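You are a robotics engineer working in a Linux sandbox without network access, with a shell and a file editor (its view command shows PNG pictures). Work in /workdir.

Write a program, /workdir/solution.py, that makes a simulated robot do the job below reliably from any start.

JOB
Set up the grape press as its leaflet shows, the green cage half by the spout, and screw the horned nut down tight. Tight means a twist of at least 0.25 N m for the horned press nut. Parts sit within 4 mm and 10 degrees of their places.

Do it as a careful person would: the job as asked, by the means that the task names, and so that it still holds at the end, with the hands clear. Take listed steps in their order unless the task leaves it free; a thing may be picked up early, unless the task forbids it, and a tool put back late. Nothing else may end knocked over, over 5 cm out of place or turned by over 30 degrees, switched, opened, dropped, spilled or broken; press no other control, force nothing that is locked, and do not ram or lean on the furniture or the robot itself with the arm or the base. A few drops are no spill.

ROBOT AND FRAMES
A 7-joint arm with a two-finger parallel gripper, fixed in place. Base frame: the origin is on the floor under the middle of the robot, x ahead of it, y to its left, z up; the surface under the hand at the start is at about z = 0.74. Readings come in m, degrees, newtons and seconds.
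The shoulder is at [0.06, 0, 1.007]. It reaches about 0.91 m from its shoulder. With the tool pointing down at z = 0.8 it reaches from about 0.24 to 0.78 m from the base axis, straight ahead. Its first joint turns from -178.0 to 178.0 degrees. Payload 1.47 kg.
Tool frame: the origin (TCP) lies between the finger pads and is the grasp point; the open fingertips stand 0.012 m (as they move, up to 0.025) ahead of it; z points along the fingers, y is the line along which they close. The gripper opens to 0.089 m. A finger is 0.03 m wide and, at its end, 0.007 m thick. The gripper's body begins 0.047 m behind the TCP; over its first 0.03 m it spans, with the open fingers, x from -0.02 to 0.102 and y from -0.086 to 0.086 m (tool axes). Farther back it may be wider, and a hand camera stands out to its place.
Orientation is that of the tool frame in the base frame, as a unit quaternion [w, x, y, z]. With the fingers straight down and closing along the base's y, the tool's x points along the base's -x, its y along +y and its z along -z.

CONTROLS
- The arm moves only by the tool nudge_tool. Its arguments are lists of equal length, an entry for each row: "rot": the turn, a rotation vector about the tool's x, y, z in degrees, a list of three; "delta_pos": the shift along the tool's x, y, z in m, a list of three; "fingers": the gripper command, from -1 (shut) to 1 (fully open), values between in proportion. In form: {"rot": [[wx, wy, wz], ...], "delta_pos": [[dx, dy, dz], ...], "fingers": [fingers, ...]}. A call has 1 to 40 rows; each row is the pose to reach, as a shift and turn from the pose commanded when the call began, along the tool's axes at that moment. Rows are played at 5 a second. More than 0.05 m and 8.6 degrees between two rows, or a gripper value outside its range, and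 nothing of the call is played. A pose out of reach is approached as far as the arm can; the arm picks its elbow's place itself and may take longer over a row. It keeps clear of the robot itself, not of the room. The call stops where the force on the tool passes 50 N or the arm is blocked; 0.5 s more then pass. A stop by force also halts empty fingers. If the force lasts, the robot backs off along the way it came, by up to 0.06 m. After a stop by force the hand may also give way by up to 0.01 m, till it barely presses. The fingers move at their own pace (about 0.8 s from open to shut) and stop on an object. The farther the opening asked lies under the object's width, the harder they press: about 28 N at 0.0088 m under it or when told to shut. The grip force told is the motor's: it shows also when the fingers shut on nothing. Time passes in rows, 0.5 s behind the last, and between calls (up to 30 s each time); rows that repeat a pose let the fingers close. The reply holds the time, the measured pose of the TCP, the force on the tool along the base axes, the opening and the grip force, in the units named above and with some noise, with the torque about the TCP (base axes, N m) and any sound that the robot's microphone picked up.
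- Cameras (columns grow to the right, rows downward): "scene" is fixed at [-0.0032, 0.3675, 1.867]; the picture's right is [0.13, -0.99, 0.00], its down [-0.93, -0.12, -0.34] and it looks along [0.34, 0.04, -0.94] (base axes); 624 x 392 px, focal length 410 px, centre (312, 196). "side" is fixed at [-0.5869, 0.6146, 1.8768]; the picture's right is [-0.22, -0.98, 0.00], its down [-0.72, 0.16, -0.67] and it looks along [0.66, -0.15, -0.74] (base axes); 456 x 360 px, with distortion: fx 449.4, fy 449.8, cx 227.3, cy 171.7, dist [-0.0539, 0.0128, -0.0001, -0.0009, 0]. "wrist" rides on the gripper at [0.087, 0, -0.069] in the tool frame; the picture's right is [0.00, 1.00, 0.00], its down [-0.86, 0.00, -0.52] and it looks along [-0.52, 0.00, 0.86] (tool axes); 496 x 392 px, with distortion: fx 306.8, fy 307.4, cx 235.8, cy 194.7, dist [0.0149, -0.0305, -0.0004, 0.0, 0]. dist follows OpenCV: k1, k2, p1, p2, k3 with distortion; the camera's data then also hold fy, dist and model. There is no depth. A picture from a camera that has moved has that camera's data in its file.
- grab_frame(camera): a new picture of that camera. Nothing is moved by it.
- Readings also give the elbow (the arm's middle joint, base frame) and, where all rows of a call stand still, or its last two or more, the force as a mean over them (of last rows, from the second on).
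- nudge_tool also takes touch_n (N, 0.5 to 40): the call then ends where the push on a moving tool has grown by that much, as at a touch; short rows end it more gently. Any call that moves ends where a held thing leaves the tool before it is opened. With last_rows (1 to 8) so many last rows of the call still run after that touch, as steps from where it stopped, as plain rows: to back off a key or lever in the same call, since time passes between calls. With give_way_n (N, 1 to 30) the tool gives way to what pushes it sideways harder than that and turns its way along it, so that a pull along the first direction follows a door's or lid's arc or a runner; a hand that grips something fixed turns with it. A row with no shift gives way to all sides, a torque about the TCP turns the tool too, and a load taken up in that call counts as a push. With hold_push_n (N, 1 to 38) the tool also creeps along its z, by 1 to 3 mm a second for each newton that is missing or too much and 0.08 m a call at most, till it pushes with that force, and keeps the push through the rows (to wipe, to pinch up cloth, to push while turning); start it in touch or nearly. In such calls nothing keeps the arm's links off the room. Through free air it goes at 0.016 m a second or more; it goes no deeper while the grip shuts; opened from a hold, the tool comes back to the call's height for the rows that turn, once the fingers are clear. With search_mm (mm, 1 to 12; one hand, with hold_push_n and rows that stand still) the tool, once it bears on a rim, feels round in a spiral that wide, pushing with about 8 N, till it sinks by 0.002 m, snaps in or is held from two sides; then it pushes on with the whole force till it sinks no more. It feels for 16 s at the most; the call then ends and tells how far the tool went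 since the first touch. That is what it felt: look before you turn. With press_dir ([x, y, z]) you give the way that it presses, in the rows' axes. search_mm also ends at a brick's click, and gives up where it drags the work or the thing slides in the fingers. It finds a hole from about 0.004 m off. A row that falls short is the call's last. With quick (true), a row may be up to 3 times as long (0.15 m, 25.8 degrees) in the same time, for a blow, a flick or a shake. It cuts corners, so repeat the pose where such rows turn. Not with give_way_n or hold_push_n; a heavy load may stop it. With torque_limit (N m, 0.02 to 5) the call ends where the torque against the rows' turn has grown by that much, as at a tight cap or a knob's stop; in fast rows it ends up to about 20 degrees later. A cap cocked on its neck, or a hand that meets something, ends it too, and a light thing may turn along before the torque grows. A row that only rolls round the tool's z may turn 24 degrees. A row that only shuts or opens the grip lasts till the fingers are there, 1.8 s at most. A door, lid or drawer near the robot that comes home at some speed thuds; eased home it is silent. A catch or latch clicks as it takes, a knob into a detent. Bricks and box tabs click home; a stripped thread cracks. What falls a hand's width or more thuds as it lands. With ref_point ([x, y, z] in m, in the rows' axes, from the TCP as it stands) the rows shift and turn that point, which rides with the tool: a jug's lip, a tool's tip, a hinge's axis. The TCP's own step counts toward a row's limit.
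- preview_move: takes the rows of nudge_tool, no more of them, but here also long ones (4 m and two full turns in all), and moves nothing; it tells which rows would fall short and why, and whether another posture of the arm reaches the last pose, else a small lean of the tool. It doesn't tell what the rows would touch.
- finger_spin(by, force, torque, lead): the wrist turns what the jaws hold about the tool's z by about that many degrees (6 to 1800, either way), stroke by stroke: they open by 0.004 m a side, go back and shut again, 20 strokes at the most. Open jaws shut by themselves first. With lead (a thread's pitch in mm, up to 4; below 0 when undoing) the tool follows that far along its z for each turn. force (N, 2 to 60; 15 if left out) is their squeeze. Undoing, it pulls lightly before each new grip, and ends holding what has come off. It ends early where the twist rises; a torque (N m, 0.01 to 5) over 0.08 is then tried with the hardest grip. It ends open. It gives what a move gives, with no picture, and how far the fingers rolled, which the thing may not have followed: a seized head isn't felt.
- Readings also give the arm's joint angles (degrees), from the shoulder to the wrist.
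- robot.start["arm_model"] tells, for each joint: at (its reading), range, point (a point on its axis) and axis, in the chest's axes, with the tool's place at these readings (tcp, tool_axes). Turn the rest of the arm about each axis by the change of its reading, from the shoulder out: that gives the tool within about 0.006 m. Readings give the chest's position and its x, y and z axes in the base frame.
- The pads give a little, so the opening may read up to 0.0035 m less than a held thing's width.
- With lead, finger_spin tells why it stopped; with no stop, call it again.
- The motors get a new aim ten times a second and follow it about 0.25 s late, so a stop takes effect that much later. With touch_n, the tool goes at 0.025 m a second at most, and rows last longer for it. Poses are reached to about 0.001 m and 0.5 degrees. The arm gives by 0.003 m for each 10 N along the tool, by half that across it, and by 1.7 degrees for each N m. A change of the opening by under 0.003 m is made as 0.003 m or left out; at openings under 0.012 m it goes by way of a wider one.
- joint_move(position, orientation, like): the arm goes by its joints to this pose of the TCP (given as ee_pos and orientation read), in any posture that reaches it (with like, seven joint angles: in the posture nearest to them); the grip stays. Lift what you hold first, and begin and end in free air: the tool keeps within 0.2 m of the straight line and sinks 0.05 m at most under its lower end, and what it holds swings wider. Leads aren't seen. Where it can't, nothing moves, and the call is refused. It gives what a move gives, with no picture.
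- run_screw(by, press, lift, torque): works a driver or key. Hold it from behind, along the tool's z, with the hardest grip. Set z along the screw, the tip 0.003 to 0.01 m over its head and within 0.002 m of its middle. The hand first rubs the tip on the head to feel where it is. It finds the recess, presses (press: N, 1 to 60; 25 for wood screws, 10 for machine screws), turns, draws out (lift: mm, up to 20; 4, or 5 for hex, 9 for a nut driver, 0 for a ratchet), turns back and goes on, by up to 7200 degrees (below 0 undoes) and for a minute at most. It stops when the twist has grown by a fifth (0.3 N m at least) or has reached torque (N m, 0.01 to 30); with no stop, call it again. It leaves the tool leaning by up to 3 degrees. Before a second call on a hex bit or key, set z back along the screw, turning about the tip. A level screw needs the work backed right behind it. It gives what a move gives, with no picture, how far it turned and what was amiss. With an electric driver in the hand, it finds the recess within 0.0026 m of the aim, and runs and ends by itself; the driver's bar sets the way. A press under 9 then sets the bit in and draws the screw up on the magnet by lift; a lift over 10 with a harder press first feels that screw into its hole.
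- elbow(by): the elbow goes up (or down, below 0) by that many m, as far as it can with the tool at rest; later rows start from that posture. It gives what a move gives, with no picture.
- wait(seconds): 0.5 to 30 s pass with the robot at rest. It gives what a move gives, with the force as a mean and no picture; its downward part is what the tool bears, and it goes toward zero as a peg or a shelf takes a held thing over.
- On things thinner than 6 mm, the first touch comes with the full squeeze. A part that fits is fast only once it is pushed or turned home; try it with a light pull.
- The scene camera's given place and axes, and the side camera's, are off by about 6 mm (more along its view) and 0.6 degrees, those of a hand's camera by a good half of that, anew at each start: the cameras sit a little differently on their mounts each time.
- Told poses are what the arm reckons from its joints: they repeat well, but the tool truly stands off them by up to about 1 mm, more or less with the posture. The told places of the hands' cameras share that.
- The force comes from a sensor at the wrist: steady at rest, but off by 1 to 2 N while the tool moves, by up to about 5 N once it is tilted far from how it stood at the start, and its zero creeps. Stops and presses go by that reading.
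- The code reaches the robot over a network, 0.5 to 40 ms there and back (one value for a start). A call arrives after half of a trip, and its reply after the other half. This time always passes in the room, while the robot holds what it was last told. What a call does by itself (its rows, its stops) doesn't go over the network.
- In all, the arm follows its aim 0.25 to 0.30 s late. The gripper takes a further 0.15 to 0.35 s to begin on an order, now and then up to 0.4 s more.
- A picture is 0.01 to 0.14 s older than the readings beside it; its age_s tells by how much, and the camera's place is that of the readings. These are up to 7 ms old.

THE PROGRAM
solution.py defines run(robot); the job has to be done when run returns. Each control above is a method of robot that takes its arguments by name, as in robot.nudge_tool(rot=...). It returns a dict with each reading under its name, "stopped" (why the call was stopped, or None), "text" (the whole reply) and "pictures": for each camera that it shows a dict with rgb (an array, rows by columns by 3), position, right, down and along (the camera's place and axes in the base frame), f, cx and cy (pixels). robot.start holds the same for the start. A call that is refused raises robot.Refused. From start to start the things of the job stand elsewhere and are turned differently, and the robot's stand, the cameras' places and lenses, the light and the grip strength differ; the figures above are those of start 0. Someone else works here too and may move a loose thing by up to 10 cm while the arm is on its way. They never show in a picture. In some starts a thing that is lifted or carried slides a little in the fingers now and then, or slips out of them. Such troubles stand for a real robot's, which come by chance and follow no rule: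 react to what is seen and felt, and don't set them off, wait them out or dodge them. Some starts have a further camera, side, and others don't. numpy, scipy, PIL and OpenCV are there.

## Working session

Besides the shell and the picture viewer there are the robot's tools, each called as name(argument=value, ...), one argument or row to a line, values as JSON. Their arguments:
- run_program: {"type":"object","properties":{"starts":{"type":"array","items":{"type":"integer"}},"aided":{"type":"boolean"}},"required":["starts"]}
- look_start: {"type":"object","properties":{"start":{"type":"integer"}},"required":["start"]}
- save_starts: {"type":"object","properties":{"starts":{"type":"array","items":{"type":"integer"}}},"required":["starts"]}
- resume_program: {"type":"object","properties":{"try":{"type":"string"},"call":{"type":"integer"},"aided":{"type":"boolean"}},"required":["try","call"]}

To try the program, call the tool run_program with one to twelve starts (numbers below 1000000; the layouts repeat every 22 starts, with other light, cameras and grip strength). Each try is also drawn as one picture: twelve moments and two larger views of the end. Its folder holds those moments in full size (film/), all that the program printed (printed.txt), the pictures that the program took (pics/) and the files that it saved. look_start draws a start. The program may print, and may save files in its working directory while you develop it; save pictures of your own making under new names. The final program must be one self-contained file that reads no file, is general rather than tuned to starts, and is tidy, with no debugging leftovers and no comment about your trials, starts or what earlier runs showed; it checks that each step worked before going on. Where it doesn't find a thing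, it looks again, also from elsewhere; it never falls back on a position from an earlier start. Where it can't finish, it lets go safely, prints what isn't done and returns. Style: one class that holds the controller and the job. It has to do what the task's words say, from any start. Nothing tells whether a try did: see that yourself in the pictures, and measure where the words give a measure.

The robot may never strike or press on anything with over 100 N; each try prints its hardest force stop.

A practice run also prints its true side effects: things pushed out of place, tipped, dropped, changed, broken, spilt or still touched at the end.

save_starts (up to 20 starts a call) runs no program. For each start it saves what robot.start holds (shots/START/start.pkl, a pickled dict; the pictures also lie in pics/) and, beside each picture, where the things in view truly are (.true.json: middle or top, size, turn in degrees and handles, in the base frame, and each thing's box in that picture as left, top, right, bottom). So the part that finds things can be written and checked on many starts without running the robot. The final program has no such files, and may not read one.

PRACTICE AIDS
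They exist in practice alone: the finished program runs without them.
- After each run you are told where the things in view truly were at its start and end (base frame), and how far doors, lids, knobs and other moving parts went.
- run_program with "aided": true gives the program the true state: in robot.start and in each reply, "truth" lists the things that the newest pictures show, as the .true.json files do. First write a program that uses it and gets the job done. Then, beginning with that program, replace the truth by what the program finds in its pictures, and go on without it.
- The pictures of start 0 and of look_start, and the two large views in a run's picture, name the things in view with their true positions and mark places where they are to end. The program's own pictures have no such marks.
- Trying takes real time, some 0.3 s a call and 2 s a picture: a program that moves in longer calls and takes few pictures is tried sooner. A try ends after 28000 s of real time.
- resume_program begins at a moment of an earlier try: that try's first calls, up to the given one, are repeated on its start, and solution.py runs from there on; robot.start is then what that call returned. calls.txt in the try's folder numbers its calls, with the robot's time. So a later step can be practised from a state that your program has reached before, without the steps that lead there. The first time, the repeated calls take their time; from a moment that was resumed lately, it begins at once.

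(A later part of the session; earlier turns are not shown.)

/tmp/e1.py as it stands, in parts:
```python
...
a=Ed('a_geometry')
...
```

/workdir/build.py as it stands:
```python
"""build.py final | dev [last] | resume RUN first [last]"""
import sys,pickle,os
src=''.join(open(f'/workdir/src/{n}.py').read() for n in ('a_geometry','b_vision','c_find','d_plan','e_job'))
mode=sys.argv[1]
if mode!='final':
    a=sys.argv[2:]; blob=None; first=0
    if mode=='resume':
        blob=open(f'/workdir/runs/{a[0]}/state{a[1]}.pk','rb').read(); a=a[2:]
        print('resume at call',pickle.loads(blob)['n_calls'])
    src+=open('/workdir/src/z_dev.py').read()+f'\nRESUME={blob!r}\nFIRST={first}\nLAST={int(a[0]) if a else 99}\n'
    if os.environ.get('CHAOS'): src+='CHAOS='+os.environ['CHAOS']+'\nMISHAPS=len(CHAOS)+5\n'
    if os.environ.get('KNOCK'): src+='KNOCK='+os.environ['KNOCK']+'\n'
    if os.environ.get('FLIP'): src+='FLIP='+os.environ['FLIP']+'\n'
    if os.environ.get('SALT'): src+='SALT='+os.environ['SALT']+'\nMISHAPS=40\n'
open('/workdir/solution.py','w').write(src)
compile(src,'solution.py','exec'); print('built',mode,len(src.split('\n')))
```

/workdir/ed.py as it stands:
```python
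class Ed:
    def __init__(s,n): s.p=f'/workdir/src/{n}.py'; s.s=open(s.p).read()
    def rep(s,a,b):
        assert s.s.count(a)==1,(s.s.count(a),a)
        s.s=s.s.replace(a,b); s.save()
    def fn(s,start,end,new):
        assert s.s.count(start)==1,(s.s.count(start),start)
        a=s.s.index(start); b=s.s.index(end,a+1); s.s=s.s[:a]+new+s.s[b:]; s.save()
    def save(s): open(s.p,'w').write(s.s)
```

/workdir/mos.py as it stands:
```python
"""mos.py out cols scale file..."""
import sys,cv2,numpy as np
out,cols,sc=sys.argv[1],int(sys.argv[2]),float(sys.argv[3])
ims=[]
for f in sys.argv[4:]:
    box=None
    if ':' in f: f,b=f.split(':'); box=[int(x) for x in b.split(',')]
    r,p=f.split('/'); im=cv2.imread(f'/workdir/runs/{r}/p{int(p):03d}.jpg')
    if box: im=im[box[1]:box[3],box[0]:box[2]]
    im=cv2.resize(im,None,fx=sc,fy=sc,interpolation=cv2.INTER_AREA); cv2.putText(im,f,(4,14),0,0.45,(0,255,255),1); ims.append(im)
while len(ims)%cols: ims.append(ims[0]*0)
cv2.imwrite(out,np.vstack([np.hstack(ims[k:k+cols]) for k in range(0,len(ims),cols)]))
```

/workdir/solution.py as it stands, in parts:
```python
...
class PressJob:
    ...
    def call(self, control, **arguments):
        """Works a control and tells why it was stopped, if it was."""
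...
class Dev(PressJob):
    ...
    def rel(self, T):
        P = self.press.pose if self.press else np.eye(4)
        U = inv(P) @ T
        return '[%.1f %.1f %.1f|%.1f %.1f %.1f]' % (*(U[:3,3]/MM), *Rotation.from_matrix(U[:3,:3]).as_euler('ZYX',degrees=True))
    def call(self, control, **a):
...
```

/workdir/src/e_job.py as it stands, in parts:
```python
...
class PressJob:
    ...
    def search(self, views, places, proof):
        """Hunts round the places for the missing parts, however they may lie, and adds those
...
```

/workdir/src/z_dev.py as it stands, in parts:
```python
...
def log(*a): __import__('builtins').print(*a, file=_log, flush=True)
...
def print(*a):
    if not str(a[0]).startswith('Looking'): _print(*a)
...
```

```bash
cd /workdir && sed -n '/=== step 4/,/=== step 6/p' runs/052_start86/log.txt | grep -v "^    \|^> \|  pic\|relocate" | cut -c1-250 | head -60; sed -n '325,338p;372,381p;416,423p' runs/052_start86/calls.txt | cut -c1-330; sed -n 15,40p runs/052_start86/log.txt
```

```text
=== step 4 after call 215
  plan block [82.5 273.8 0.0|-171.9 0.0 0.0] lean 0 app None pads [-40.   0.  20.] [180.   0.] tcp 38.0 open 38 cost 10.4 seat [0.0 28.0 50.2|-5.0 0.0 0.0]
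  (plan took 7.2s cpu)
  refit block 0.84 n115 [ 0.29 -0.37 -0.03  0.    0.    0.02] -> [82.6 274.3 -0.0|-171.9 0.0 0.0]
  225 nudge4 t435.1 [121.6 280.1 38.0|8.1 0.1 -179.9] F[-0.2, -0.2, -0.1] w24.1 
  grasp block 0.76 n38 [-0.24 -0.08  0.01  0.01 -0.02  0.17]
  way 36 83,274,56 71,193,56 59,141,83 47,110,83 35,92,83 23,79,83 11,63,83 0,37,102
! carry: the block slipped out of the fingers
! put: the block slipped out of the fingers
! fit_in: the block slipped out of the fingers
=== step r after call 230
  hunt block 1.14 (0.78; next 0.61) at [81.6 273.1 -1.1|-175.2 -0.1 -0.4] pics 54 centre [ 80. 250.]
# now block[81.7 273.0 0.0|-175.2 0.0 0.0] todo 13
  (recover took 26.6s cpu)
=== step 4 after call 259
  plan block [51.4 327.5 0.0|-179.8 0.0 0.0] lean 0 app None pads [40.  0. 20.] [0. 0.] tcp 38.0 open 38 cost 10.5 seat [0.0 28.0 50.2|175.0 0.0 0.0]
  (plan took 6.9s cpu)
  refit block 0.88 n115 [-0.21 -0.59 -0.09  0.    0.    0.06] -> [52.0 327.7 -0.1|-179.7 0.0 0.0]
  268 nudge4 t528.4 [12.0 327.4 37.9|-179.6 0.1 179.9] F[-0.2, -0.2, -0.1] w24.1 
  grasp block 0.69 n53 [-0.79 -0.72 -0.01  0.04 -0.05 -0.23]
  way 27 53,328,56 47,254,56 38,185,56 30,141,61 24,120,83 16,97,83 8,73,83 0,38,94
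  fits [ 0.6 ] press 0.71 n431 [ 0.09 -0.07  0.28  0.    0.    0.  ] inhand [-1.   0.1  0.2 -0.   0.1  0.2] -> held [0.1 37.8 94.6|175.1 0.1 0.1]
  fits [ 0.55 ] press 0.64 n308 [ 0.06 -0.51  0.29  0.    0.    0.  ] inhand [-1.   0.1  0.  -0.  -0.1  0.2] -> held [0.3 38.0 64.7|175.1 0.3 0.1]
  282 nudge16 t550.5 [-40.3 31.2 88.1|175.3 0.2 179.8] F[-0.1, -0.3, 0.1] w24.1 touch_n=3 STOP stopped in row 13: the force on the tool changed by as much 
  fits [ 0.65 ] press 0.65 n285 [ 0.12 -0.53  0.44  0.    0.    0.  ] inhand [-1.   0.1  0.5 -0.  -0.6  0.1] -> held [0.7 27.9 50.1|175.2 0.8 -0.1]
  refit block 0.79 n115 [ 0.86  1.19 -0.1   0.    0.    0.03] -> [-1.0 27.7 50.1|175.2 0.0 0.0]
=== step 5 after call 290
  plan block [149.5 81.3 0.0|-177.4 0.0 0.0] lean 0 app None pads [40.  0. 20.] [0. 0.] tcp 41.0 open 33.0 cost 10.1 seat [0.0 -28.0 50.2|-175.0 0.0 0.0]
  (plan took 8.4s cpu)
  refit block 0.89 n115 [-0.04 -0.22 -0.06  0.    0.   -0.05] -> [149.7 81.4 -0.1|-177.5 0.0 0.0]
  300 nudge4 t589.8 [109.4 79.7 40.2|-177.6 0.1 179.8] F[-0.1, -0.4, -0.1] w24.1 
  grasp block 0.76 n49 [-0.31 -0.61 -0.02  0.04 -0.04  0.1 ]
  way 20 150,81,75 138,65,83 127,33,110 120,-1,110 113,-23,110 94,-47,120 59,-54,145 0,-37,145
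  fits [ 0.73 ] press 0.78 n523 [ 0.21  0.1  -0.04  0.    0.    0.  ] inhand [-1.   0.1 -0.8 -0.   0.  -0.1] -> held [0.4 -37.6 145.6|-175.1 0.2 -0.2]
  fits [ 0.66 ] press 0.71 n422 [ 0.21 -0.55  0.21  0.    0.    0.  ] inhand [-0.9 -0.  -1.  -0.   0.2 -0.1] -> held [0.1 -37.8 64.6|-175.0 -0.3 0.1]
  314 nudge15 t611.6 [-40.9 -31.2 90.7|-175.2 0.2 179.8] F[0.3, -0.3, 0.4] w24.1 touch_n=3 STOP stopped in row 12: the force on the tool changed by as much 
  fits [ 0.65 ] press 0.69 n392 [ 0.22 -0.3   0.56  0.    0.    0.  ] inhand [-0.9 -0.1  1.  -0.  -0.4  0. ] -> held [0.2 -27.8 49.2|-175.2 0.7 -0.2]
  refit block 0.80 n115 [ 0.38  0.75 -0.05  0.    0.   -0.03] -> [-0.9 -28.1 50.1|-175.2 0.0 0.0]
=== step 6 after call 322
325 642.8 s nudge_tool
326 644.1 s nudge_tool
327 645.1 s wait
328 645.1 s grab_frame
329 647.3 s nudge_tool
330 650.4 s nudge_tool
331 653.4 s nudge_tool
332 655.3 s nudge_tool
333 656.3 s wait
334 656.3 s grab_frame
335 657.5 s nudge_tool
336 658.6 s nudge_tool
337 660.4 s nudge_tool
338 661.9 s wait
372 741.1 s nudge_tool
373 744.3 s nudge_tool
374 747.4 s nudge_tool
375 749.1 s nudge_tool
376 750.2 s wait
377 750.2 s grab_frame
378 751.2 s nudge_tool
379 752.3 s nudge_tool
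380 754.1 s nudge_tool
381 755.6 s wait
416 838.6 s nudge_tool
417 841.6 s nudge_tool
418 843.3 s nudge_tool
419 844.4 s wait
420 844.4 s grab_frame
421 845.5 s nudge_tool
422 846.7 s nudge_tool
423 848.9 s nudge_tool
  pic 12
  pic 13
  pic 14
    press [0.0 0.0 0.0|-0.0 0.0 0.0] 
    leaflet [0.0 0.0 0.0|-0.0 0.0 0.0] 
    green [15.1 -234.8 0.0|3.2 0.0 0.0] 
    black [-175.7 -264.4 0.0|-6.4 0.0 0.0] 
    board [-31.9 336.0 0.0|177.8 0.0 0.0] 
    board [-34.3 147.6 0.0|172.9 0.0 0.0] 
    block [51.5 327.5 0.0|-179.9 0.0 0.0] 
    block [-24.7 440.8 0.0|-178.3 0.0 0.0] 
    block [47.1 383.2 0.0|173.3 0.0 0.0] 
    block [149.5 81.2 0.0|-177.6 0.0 0.0] 
    block [82.5 273.8 0.0|-171.9 0.0 0.0] 
    block [75.2 217.5 0.0|172.2 0.0 0.0] 
    rack [175.1 299.4 0.0|-90.1 0.0 0.0] 
    plate [176.8 -215.1 0.0|-63.3 0.0 0.0] 
    nut [106.1 -416.1 0.0|-77.0 0.0 0.0] 
    strainer [175.3 345.3 16.0|-89.8 0.0 0.0] 
    pin [175.5 251.8 0.0|135.0 0.0 0.0] 
    pin [174.7 293.9 0.0|135.0 0.0 0.0] 
    ring [219.6 -86.5 0.0|135.0 0.0 0.0] 
    sleeve [163.6 171.7 0.0|135.0 0.0 0.0] 
  missing []
  (survey took 34.5s cpu)
=== step 0 after call 42
```

```bash
cd /workdir && cat > t29.py <<'E'
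import glob,re
for d in sorted(glob.glob('runs/0[345]*_start*')):
    if int(d[5:8])<38 or d[5:8] in ('049','050','051'): continue
    try: L=open(d+'/log.txt').read().split('\n'); C={int(l.split()[0]):float(l.split()[1]) for l in open(d+'/calls.txt') if l[0].isdigit()}
    except Exception as e: continue
    for i,l in enumerate(L):
        if l.startswith('! fit_in') and 'slipped' in l:
            where=[x.split()[1] for x in L[i-3:i] if x.startswith('! ')][:1]
            plan=next(x for x in L[i::-1] if x.startswith('  plan'))
            n=next((int(x.split()[-1]) for x in L[i:i+3] if x.startswith('=== step r')),None)
            way=next((x for x in L[i:i-8:-1] if x.startswith('  way')),'')
            print(d[5:],l.split()[3],where,re.search(r'\[.*?\]',plan).group(0),'dt',n and n in C and round(C[n]-C[n-1],1),way[:22])
E
python3 t29.py
```

```text
041_start22 board ['carry:'] [-47.6 397.7 0.0|166.8 0.0 0.0] dt 2.8   way 61 -47,397,23 -2
041_start25 plate ['carry:'] [186.5 -209.4 0.0|-98.7 0.0 0.0] dt 3.4   way 29 186,-208,21 1
041_start26 plate ['carry:'] [201.7 -240.5 0.0|-94.7 0.0 0.0] dt 1.8   way 56 201,-240,21 1
041_start28 sleeve ['carry:'] [225.8 89.3 0.0|134.9 0.0 0.0] dt 2.0   way 27 224,86,21 197
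041_start28 pin ['carry:'] [175.4 252.1 0.0|134.9 0.0 0.0] dt 8.2   way 41 176,251,51 15
041_start28 pin ['carry:'] [44.8 123.5 3.1|168.0 86.0 0.0] dt 3.7   way 31 46,123,24 49,
041_start38 plate ['carry:'] [182.6 -233.4 0.0|-99.5 0.0 0.0] dt 9.2   way 56 181,-233,21 1
041_start39 strainer ['carry:'] [175.0 344.7 16.0|-89.7 0.0 0.0] dt 9.0   way 55 175,344,51 12
041_start40 block ['carry:'] [135.4 426.7 0.0|-166.9 0.0 0.0] dt 3.4   way 36 135,426,21 11
042_start47 block ['carry:'] [71.1 317.4 0.0|168.8 0.0 0.0] dt 6.1   way 56 71,316,21 71,
042_start47 plate ['put:'] [186.5 -209.9 0.0|-98.7 0.0 0.0] dt 4.2   way 29 186,-208,21 1
042_start49 block ['carry:'] [53.0 267.1 0.0|-179.1 0.0 0.0] dt 2.1   way 25 53,266,21 57,
042_start49 ring ['carry:'] [93.7 -81.4 0.0|135.1 0.0 0.0] dt 6.0   way 30 94,-92,55 101
042_start54 block ['carry:'] [55.8 307.6 0.0|-176.5 0.0 0.0] dt 3.8   way 30 56,306,21 53,
042_start54 ring ['carry:'] [145.2 -138.1 0.0|135.1 0.0 0.0] dt 2.1   way 25 145,-138,21 1
044_start49 block ['carry:'] [154.6 478.4 0.0|-177.9 0.0 0.0] dt 5.1   way 40 153,478,21 12
045_start60 sleeve ['carry:'] [159.3 141.4 0.0|135.1 0.0 0.0] dt 1.9   way 25 159,141,21 13
047_start62 sleeve ['put:'] [229.1 52.5 0.0|135.1 0.0 0.0] dt 5.7   way 27 228,51,21 160
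047_start66 plate ['carry:'] [135.7 -239.3 0.0|-92.8 0.0 0.0] dt 6.7   way 29 136,-239,21 1
047_start70 pin ['carry:'] [175.7 251.6 0.0|134.9 0.0 0.0] dt 5.7   way 41 176,252,62 15
047_start70 pin ['carry:'] [25.4 190.7 3.1|30.6 86.0 0.0] dt 4.6   way 41 26,190,24 77,
052_start84 board ['carry:'] [-30.3 214.9 0.0|168.8 0.0 0.0] dt 3.1   way 22 -30,214,21 -2
052_start86 block ['carry:'] [82.5 273.8 0.0|-171.9 0.0 0.0] dt 1.6   way 36 83,274,56 71,
052_start86 block ['carry:'] [81.7 273.0 0.0|-175.2 0.0 0.0] dt 1.8   way 54 82,273,38 93,
052_start86 block ['carry:'] [81.3 272.5 0.0|-175.0 0.0 0.0] dt 1.8   way 27 83,273,55 36,
052_start86 block ['carry:'] [85.9 272.5 0.0|-174.7 0.0 0.0] dt None   way 56 86,272,52 70,
052_start88 block ['carry:'] [55.0 322.2 0.0|-177.0 0.0 0.0] dt 4.4   way 29 55,321,21 58,
052_start89 block ['carry:'] [22.9 323.2 0.0|-169.6 0.0 0.0] dt 1.7   way 30 23,322,21 -30
052_start92 sleeve ['carry:'] [149.4 123.2 0.0|135.0 0.0 0.0] dt 6.5   way 31 147,124,21 12
052_start92 board ['carry:'] [-57.3 213.9 0.0|-169.4 0.0 0.0] dt 1.7   way 21 -57,213,21 -5
052_start92 plate ['carry:'] [202.0 -240.9 0.0|-94.6 0.0 0.0] dt 5.6   way 57 200,-240,21 1
```

```bash
cd /workdir && python3 mos.py v/m.jpg 3 0.55 052_start86/67 052_start86/68 052_start86/69 052_start86/77 052_start86/78 052_start86/88
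```

```text
(no output)
```

View /workdir/v/m.jpg

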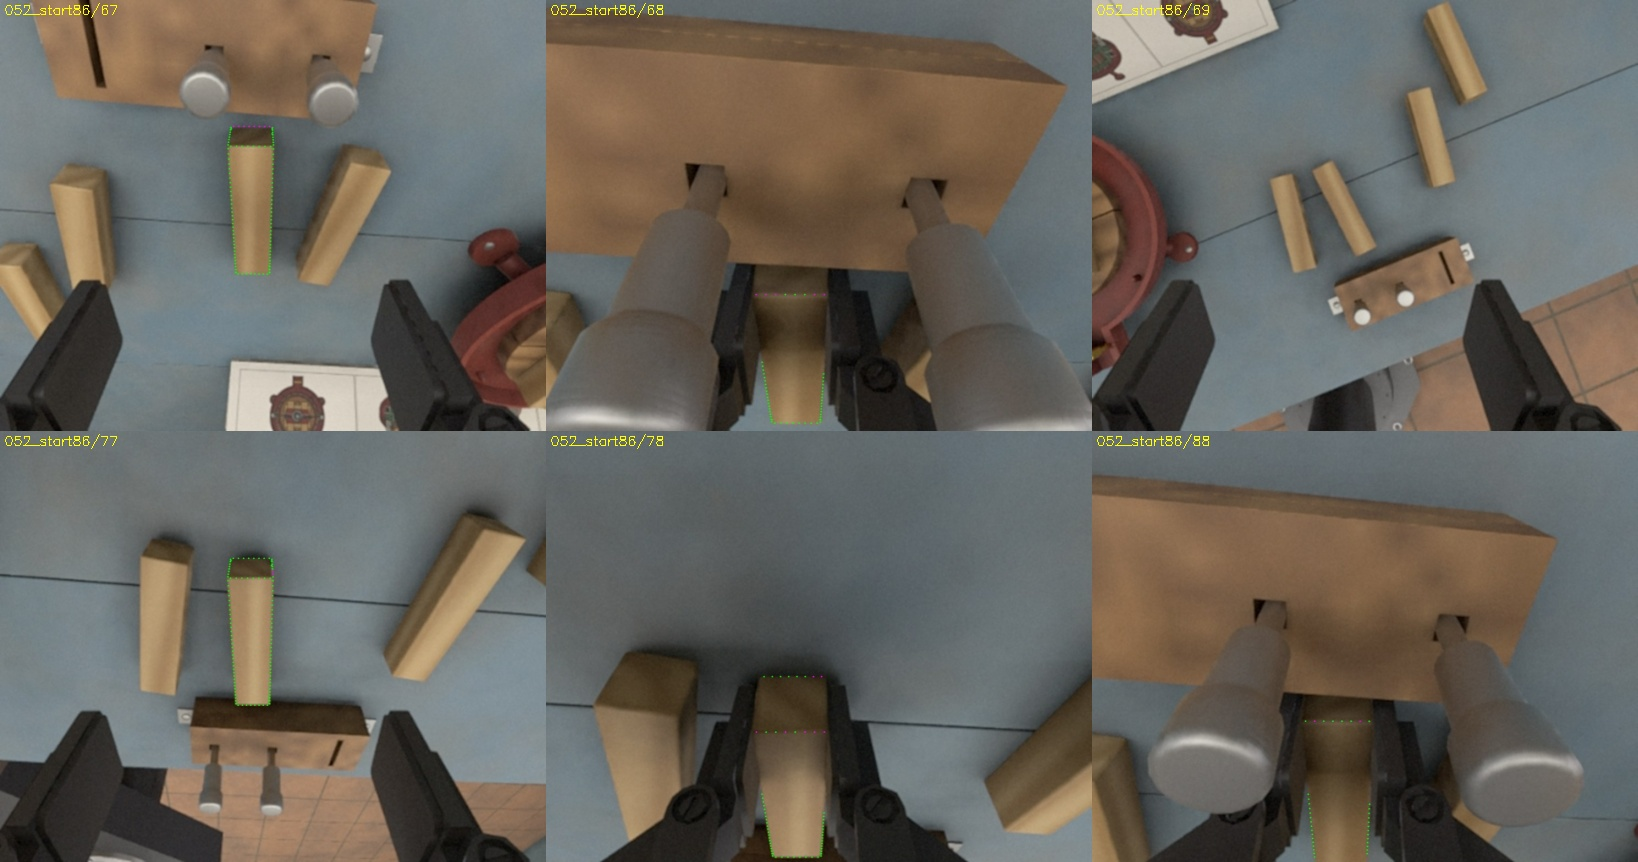

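```bash
cd /workdir && python3 - <<'E'
from ed import Ed
e=Ed('z_dev')
e.rep("""        s = super().call(control, **a)
""","""        try:
            s = super().call(control, **a)
        except RuntimeError:
            log('  LOST', self.n_calls, self.rel(self.tool), self.reading['text'][:600].replace('\\n', ' '), np.array(a.get('delta_pos', []))[:4].round(3).tolist())
            raise
""")
e.rep("ERRORS[-4:] == [str(e)] * 4","ERRORS[-7:] == [str(e)] * 7")
E
python3 build.py resume 052_start86 c322 8; echo "VERBOSE=True" >> solution.py; ls runs/052_start86/film
```

```text
resume at call 322
built resume 2175
00_0s.png
01_44s.png
02_66s.png
03_122s.png
04_157s.png
05_202s.png
06_266s.png
07_332s.png
08_417s.png
09_539s.png
10_673s.png
11_849s.png
```

resume_program(
  try="052_start86",
  call=322,
)

```text
start 86: the program ran to its end; ended at 1023 s after 187 calls; force stops 0; side effects: none; picture: runs/053_start86/film.png
truly, at the start (base frame, m): black-banded cage half middle [0.283, 0.734, 0.781], turned -51.0 degrees; green-banded cage half middle [0.174, 0.573, 0.781], turned -42.0 degrees; half-moon board middle [0.53, 0.387, 0.756], turned -52.0 degrees; half-moon board middle [0.66, 0.254, 0.756], turned -48.0 degrees; press block middle [0.327, 0.283, 0.752], turned 48.0 degrees; press block middle [0.475, 0.239, 0.752], turned 37.0 degrees; press block middle [0.51, 0.194, 0.752], turned 53.0 degrees; press block middle [0.57, 0.178, 0.752], turned 45.0 degrees; press block middle [0.612, 0.142, 0.752], turned 38.0 degrees; press block middle [0.703, 0.152, 0.752], turned 47.0 degrees; spindle sleeve middle [0.38, 0.209, 0.77], turned -40.0 degrees; red pressure plate middle [0.098, 0.472, 0.75], turned -18.0 degrees;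 brass thrust ring middle [0.159, 0.351, 0.744], turned -53.0 degrees; cage pin middle [0.428, 0.144, 0.779], turned -45.0 degrees; cage pin middle [0.459, 0.114, 0.779], turned -45.0 degrees; brass spout strainer middle [0.495, 0.078, 0.775], turned 45.0 degrees
truly, at the end (base frame, m): black-banded cage half middle [0.283, 0.734, 0.781], turned -51.0 degrees; green-banded cage half middle [0.174, 0.573, 0.781], turned -42.0 degrees; half-moon board middle [0.399, 0.47, 0.793], turned -45.0 degrees; half-moon board middle [0.35, 0.421, 0.793], turned 135.0 degrees; press block middle [0.356, 0.466, 0.802], turned 50.0 degrees; press block middle [0.393, 0.466, 0.826], turned 135.0 degrees; press block middle [0.355, 0.427, 0.826], turned 135.0 degrees; press block middle [0.395, 0.427, 0.802], turned 40.0 degrees; press block middle [0.612, 0.142, 0.752], turned 38.0 degrees; press block middle [0.703, 0.152, 0.752], turned 47.0 degrees; spindle sleeve middle [0.375, 0.445, 0.806], turned -13.0 degrees; red pressure plate middle [0.098, 0.472, 0.75], turned -18.0 degrees; brass thrust ring middle [0.159, 0.351, 0.744], turned -53.0 degrees; cage pin middle [0.428, 0.144, 0.779], turned -45.0 degrees; cage pin middle [0.459, 0.114, 0.779], turned -45.0 degrees; brass spout strainer middle [0.291, 0.363, 0.795], turned -45.0 degrees
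```

```bash
cd /workdir && grep -v "^    \|^> \|  pic\|relocate" runs/053_start86/log.txt | cut -c1-900 | head -60
```

```text
=== step 6 after call 322
  plan block [81.7 273.0 0.0|-175.2 0.0 0.0] lean 8 app None pads [-35.   0.  20.] [180.   8.] tcp 29.9 open 38 cost 4.6 seat [-27.0 -0.0 74.2|90.0 0.0 0.0]
  (plan took 9.8s cpu)
  323 nudge3 t631.9 [-40.5 -30.9 246.7|-175.2 0.2 179.8] F[-0.3, -0.5, -0.3] w88.9 
  325 nudge5 t640.9 [118.0 276.2 125.0|4.9 7.9 -180.0] F[-0.1, -0.2, 0.0] w88.9 touch_n=10 
  326 nudge4 t642.2 [118.0 276.3 125.2|4.9 7.9 -180.0] F[-0.2, -0.1, -0.2] w88.9 
  refit block 0.79 n113 [ 0.06 -0.53  0.01  0.    0.   -0.03] -> [82.0 273.4 0.0|-175.2 0.0 0.0]
  329 nudge4 t645.4 [118.0 276.3 125.1|4.9 7.9 -180.0] F[-0.1, -0.2, -0.1] w38.5 
  330 nudge3 t648.5 [117.9 276.4 60.2|4.9 7.9 -180.0] F[0.1, -0.4, -0.1] w38.5 touch_n=6 
  331 nudge13 t651.7 [118.1 276.4 29.8|4.9 7.9 -180.0] F[-0.1, -0.2, 0.0] w38.5 touch_n=5 
  332 nudge4 t653.6 [118.1 276.4 29.7|4.9 7.9 -180.0] F[-0.2, -0.2, 0.0] w24.1 
  grasp block 0.76 n55 [ 0.25  0.1   0.03  0.12 -0.1  -0.23]
  335 nudge2 t655.6 [118.2 276.3 32.6|4.9 7.9 -180.0] F[-0.2, -0.4, -0.5] w24.1 
  336 nudge3 t656.8 [118.8 276.7 45.3|4.9 7.9 -180.0] F[-0.2, -0.5, -0.4] w24.1 
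  way 54 82,273,39 93,265,58 75,225,59 44,174,53 2,109,91 -29,56,110 -48,12,110 -36,0,106
  LOST 337 [123.6 282.8 88.5|16.0 7.6 -178.7] time_s: 658.5 ee_pos: [0.4879, 0.1587, 0.8284] orientation: [0.063, -0.505, 0.86, 0.024] contact_force: [-0.1, -0.3, -0.2] moment: [0.03, -0.01, 0.0] gripper_width: 0.0 grip_force: 20.7 joint angles: [17.9, 6.5, 1.4, 136.5, 7.7, 30.6, 132.0] elbow: [0.1412, 0.0269, 1.2919] joints allow a turn about the tool's z of: [40.0, -310.0] chest position: [0.0, 0.0001, 1.0069] chest axes: [[1.0, 0.0, 0.0], [0.0, 1.0, 0.0], [0.0, 0.0, 1.0]] stopped in row 5: the held thing left the tool; the commanded pose is now the measured one [[-0.002, -0.0, -0.012], [-0.003, -0.0, -0.024], [-0.0, -0.003, -0.024], [-0.001, -0.006, -0.045]]
! carry: the block slipped out of the fingers
! put: the block slipped out of the fingers
! fit_in: the block slipped out of the fingers
=== step r after call 337
  339 nudge4 t661.8 [123.5 282.8 88.5|15.8 7.5 -178.8] F[0.0, -0.4, -0.1] w8.0 
  340 nudge6 t663.5 [123.7 282.7 119.0|15.8 7.6 -178.7] F[-0.2, -0.4, -0.5] w8.0 
  341 nudge6 t665.3 [124.1 282.6 262.2|15.8 7.7 -178.7] F[-0.1, -0.4, -0.1] w8.0 
  342 nudge4 t667.6 [124.1 282.7 262.0|15.8 7.6 -178.9] F[-0.1, -0.5, -0.1] w88.9 
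  hunt block 1.17 (0.78; next 0.62) at [81.7 273.4 -0.5|-175.0 -0.2 -1.3] pics 76 centre [ 89. 273.]
  (whereabouts took 5.7s cpu)
  (check_seated took 6.2s cpu)
# now block[81.8 273.1 0.0|-175.0 0.0 0.0] todo 11
  (recover took 31.2s cpu)
=== step 6 after call 366
  plan block [75.2 217.6 0.0|172.2 0.0 0.0] lean 8 app None pads [35.  0. 20.] [0. 8.] tcp 29.9 open 33.0 cost 4.7 seat [-27.0 -0.0 74.2|-90.0 0.0 0.0]
  (plan took 9.1s cpu)
  368 nudge5 t734.8 [39.0 222.8 124.9|172.2 8.4 179.9] F[-0.1, -0.2, 0.3] w88.9 touch_n=10 
  369 nudge4 t736.1 [38.8 222.8 125.4|172.2 8.2 179.8] F[-0.1, -0.2, 0.2] w88.9 
  refit block 0.87 n114 [-0.09 -0.22 -0.09  0.    0.    0.05] -> [75.4 217.7 -0.1|172.3 0.0 0.0]
  372 nudge4 t739.6 [38.8 222.8 125.4|172.2 8.2 179.8] F[-0.1, -0.1, 0.2] w33.3 
  373 nudge3 t742.7 [38.8 222.9 60.1|172.2 8.2 179.8] F[-0.4, -0.6, 0.0] w33.3 touch_n=6 
  374 nudge13 t745.8 [39.6 222.3 29.4|172.2 8.2 179.8] F[-0.3, -0.4, 0.1] w33.3 touch_n=5 
  375 nudge4 t747.5 [39.7 222.4 29.5|172.2 8.3 179.9] F[-0.3, -0.6, 0.1] w24.1 
  grasp block 0.73 n65 [-1.18 -1.01 -0.02  0.06 -0.09 -0.11]
  378 nudge3 t749.8 [39.5 222.6 32.5|172.2 8.2 179.8] F[-0.4, -0.3, -0.4] w24.1 
  379 nudge3 t750.9 [39.8 222.7 44.9|172.2 8.2 179.8] F[-0.1, -0.4, -0.6] w24.1 
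  way 24 77,217,21 57,184,21 31,144,70 2,102,84 -31,50,106 -49,19,107 -55,0,107 -36,0,106
  LOST 380 [2.0 162.0 62.1|172.2 8.2 179.8] time_s: 753.0 ee_pos: [0.4886, 0.3301, 0.802] orientation: [0.024, 0.945, 0.318, -0.067] contact_force: [-0.2, -0.4, 0.1] moment: [0.05, -0.04, -0.02] gripper_width: 0.0 grip_force: 19.8 joint angles: [35.1, 31.0, 2.9, 101.5, -1.9, 55.8, 1.7] elbow: [0.2189, 0.115, 1.2311] joints allow a turn about the tool's z of: [210.0, -210.0] chest position: [0.0, 0.0001, 1.0069] chest axes: [[1.0, 0.0, 0.0], [0.0, 1.0, 0.0], [0.0, 0.0, 1.0]] stopped in row 7: the held thing left the tool; the commanded pose is now the measured one [[-0.001, -0.0, -0.006], [0.003, -0.011, -0.007], [0.008, -0.023, -0.008], [0.014, -0.035, -0.008]]
! carry: the block slipped out of the fingers
! put: the block slipped out of the fingers
! fit_in: the block slipped out of the fingers
=== step r after call 380
  382 nudge4 t756.2 [2.1 162.0 62.1|172.2 8.2 179.8] F[-0.3, -0.3, -0.1] w8.0 
  383 nudge7 t758.1 [1.9 161.9 92.1|172.2 8.2 179.8] F[-0.2, -0.5, -0.2] w8.0 
  384 nudge7 t760.1 [2.4 162.0 261.9|172.2 8.2 179.8] F[0.1, -0.4, -0.2] w8.0 
  385 nudge4 t762.2 [2.1 161.8 261.7|172.2 8.2 179.8] F[0.0, 0.0, -0.2] w88.9 
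  hunt block 1.24 (0.83; next 0.58) at [62.5 191.7 -0.8|172.6 -0.2 -2.6] pics 86 centre [ 39. 157.]
  (whereabouts took 6.6s cpu)
  (check_seated took 7.2s cpu)
# now block[62.5 191.1 0.0|172.6 0.0 0.0] todo 11
  (recover took 34.0s cpu)
=== step 6 after call 409
  plan block [62.5 191.1 0.0|172.6 0.0 0.0] lean 0 app None pads [40.  0. 20.] [0. 0.] tcp 35.0 open 38 cost 4.4 seat [-27.0 -0.0 74.2|-90.0 0.0 0.0]
  (plan took 6.9s cpu)
```

```bash
cd /workdir && python3 - <<'E'
from ed import Ed
e=Ed('e_job')
e.rep("TRIES = 8       # so","TRIES = 12      # so")
e.rep("MOVES = 70      # so","MOVES = 100     # so")
E
python3 build.py final; rm -rf src_bak9; cp -r src src_bak9; grep -c "pickle\|open(" solution.py
```

```text
built final 1917
0
```

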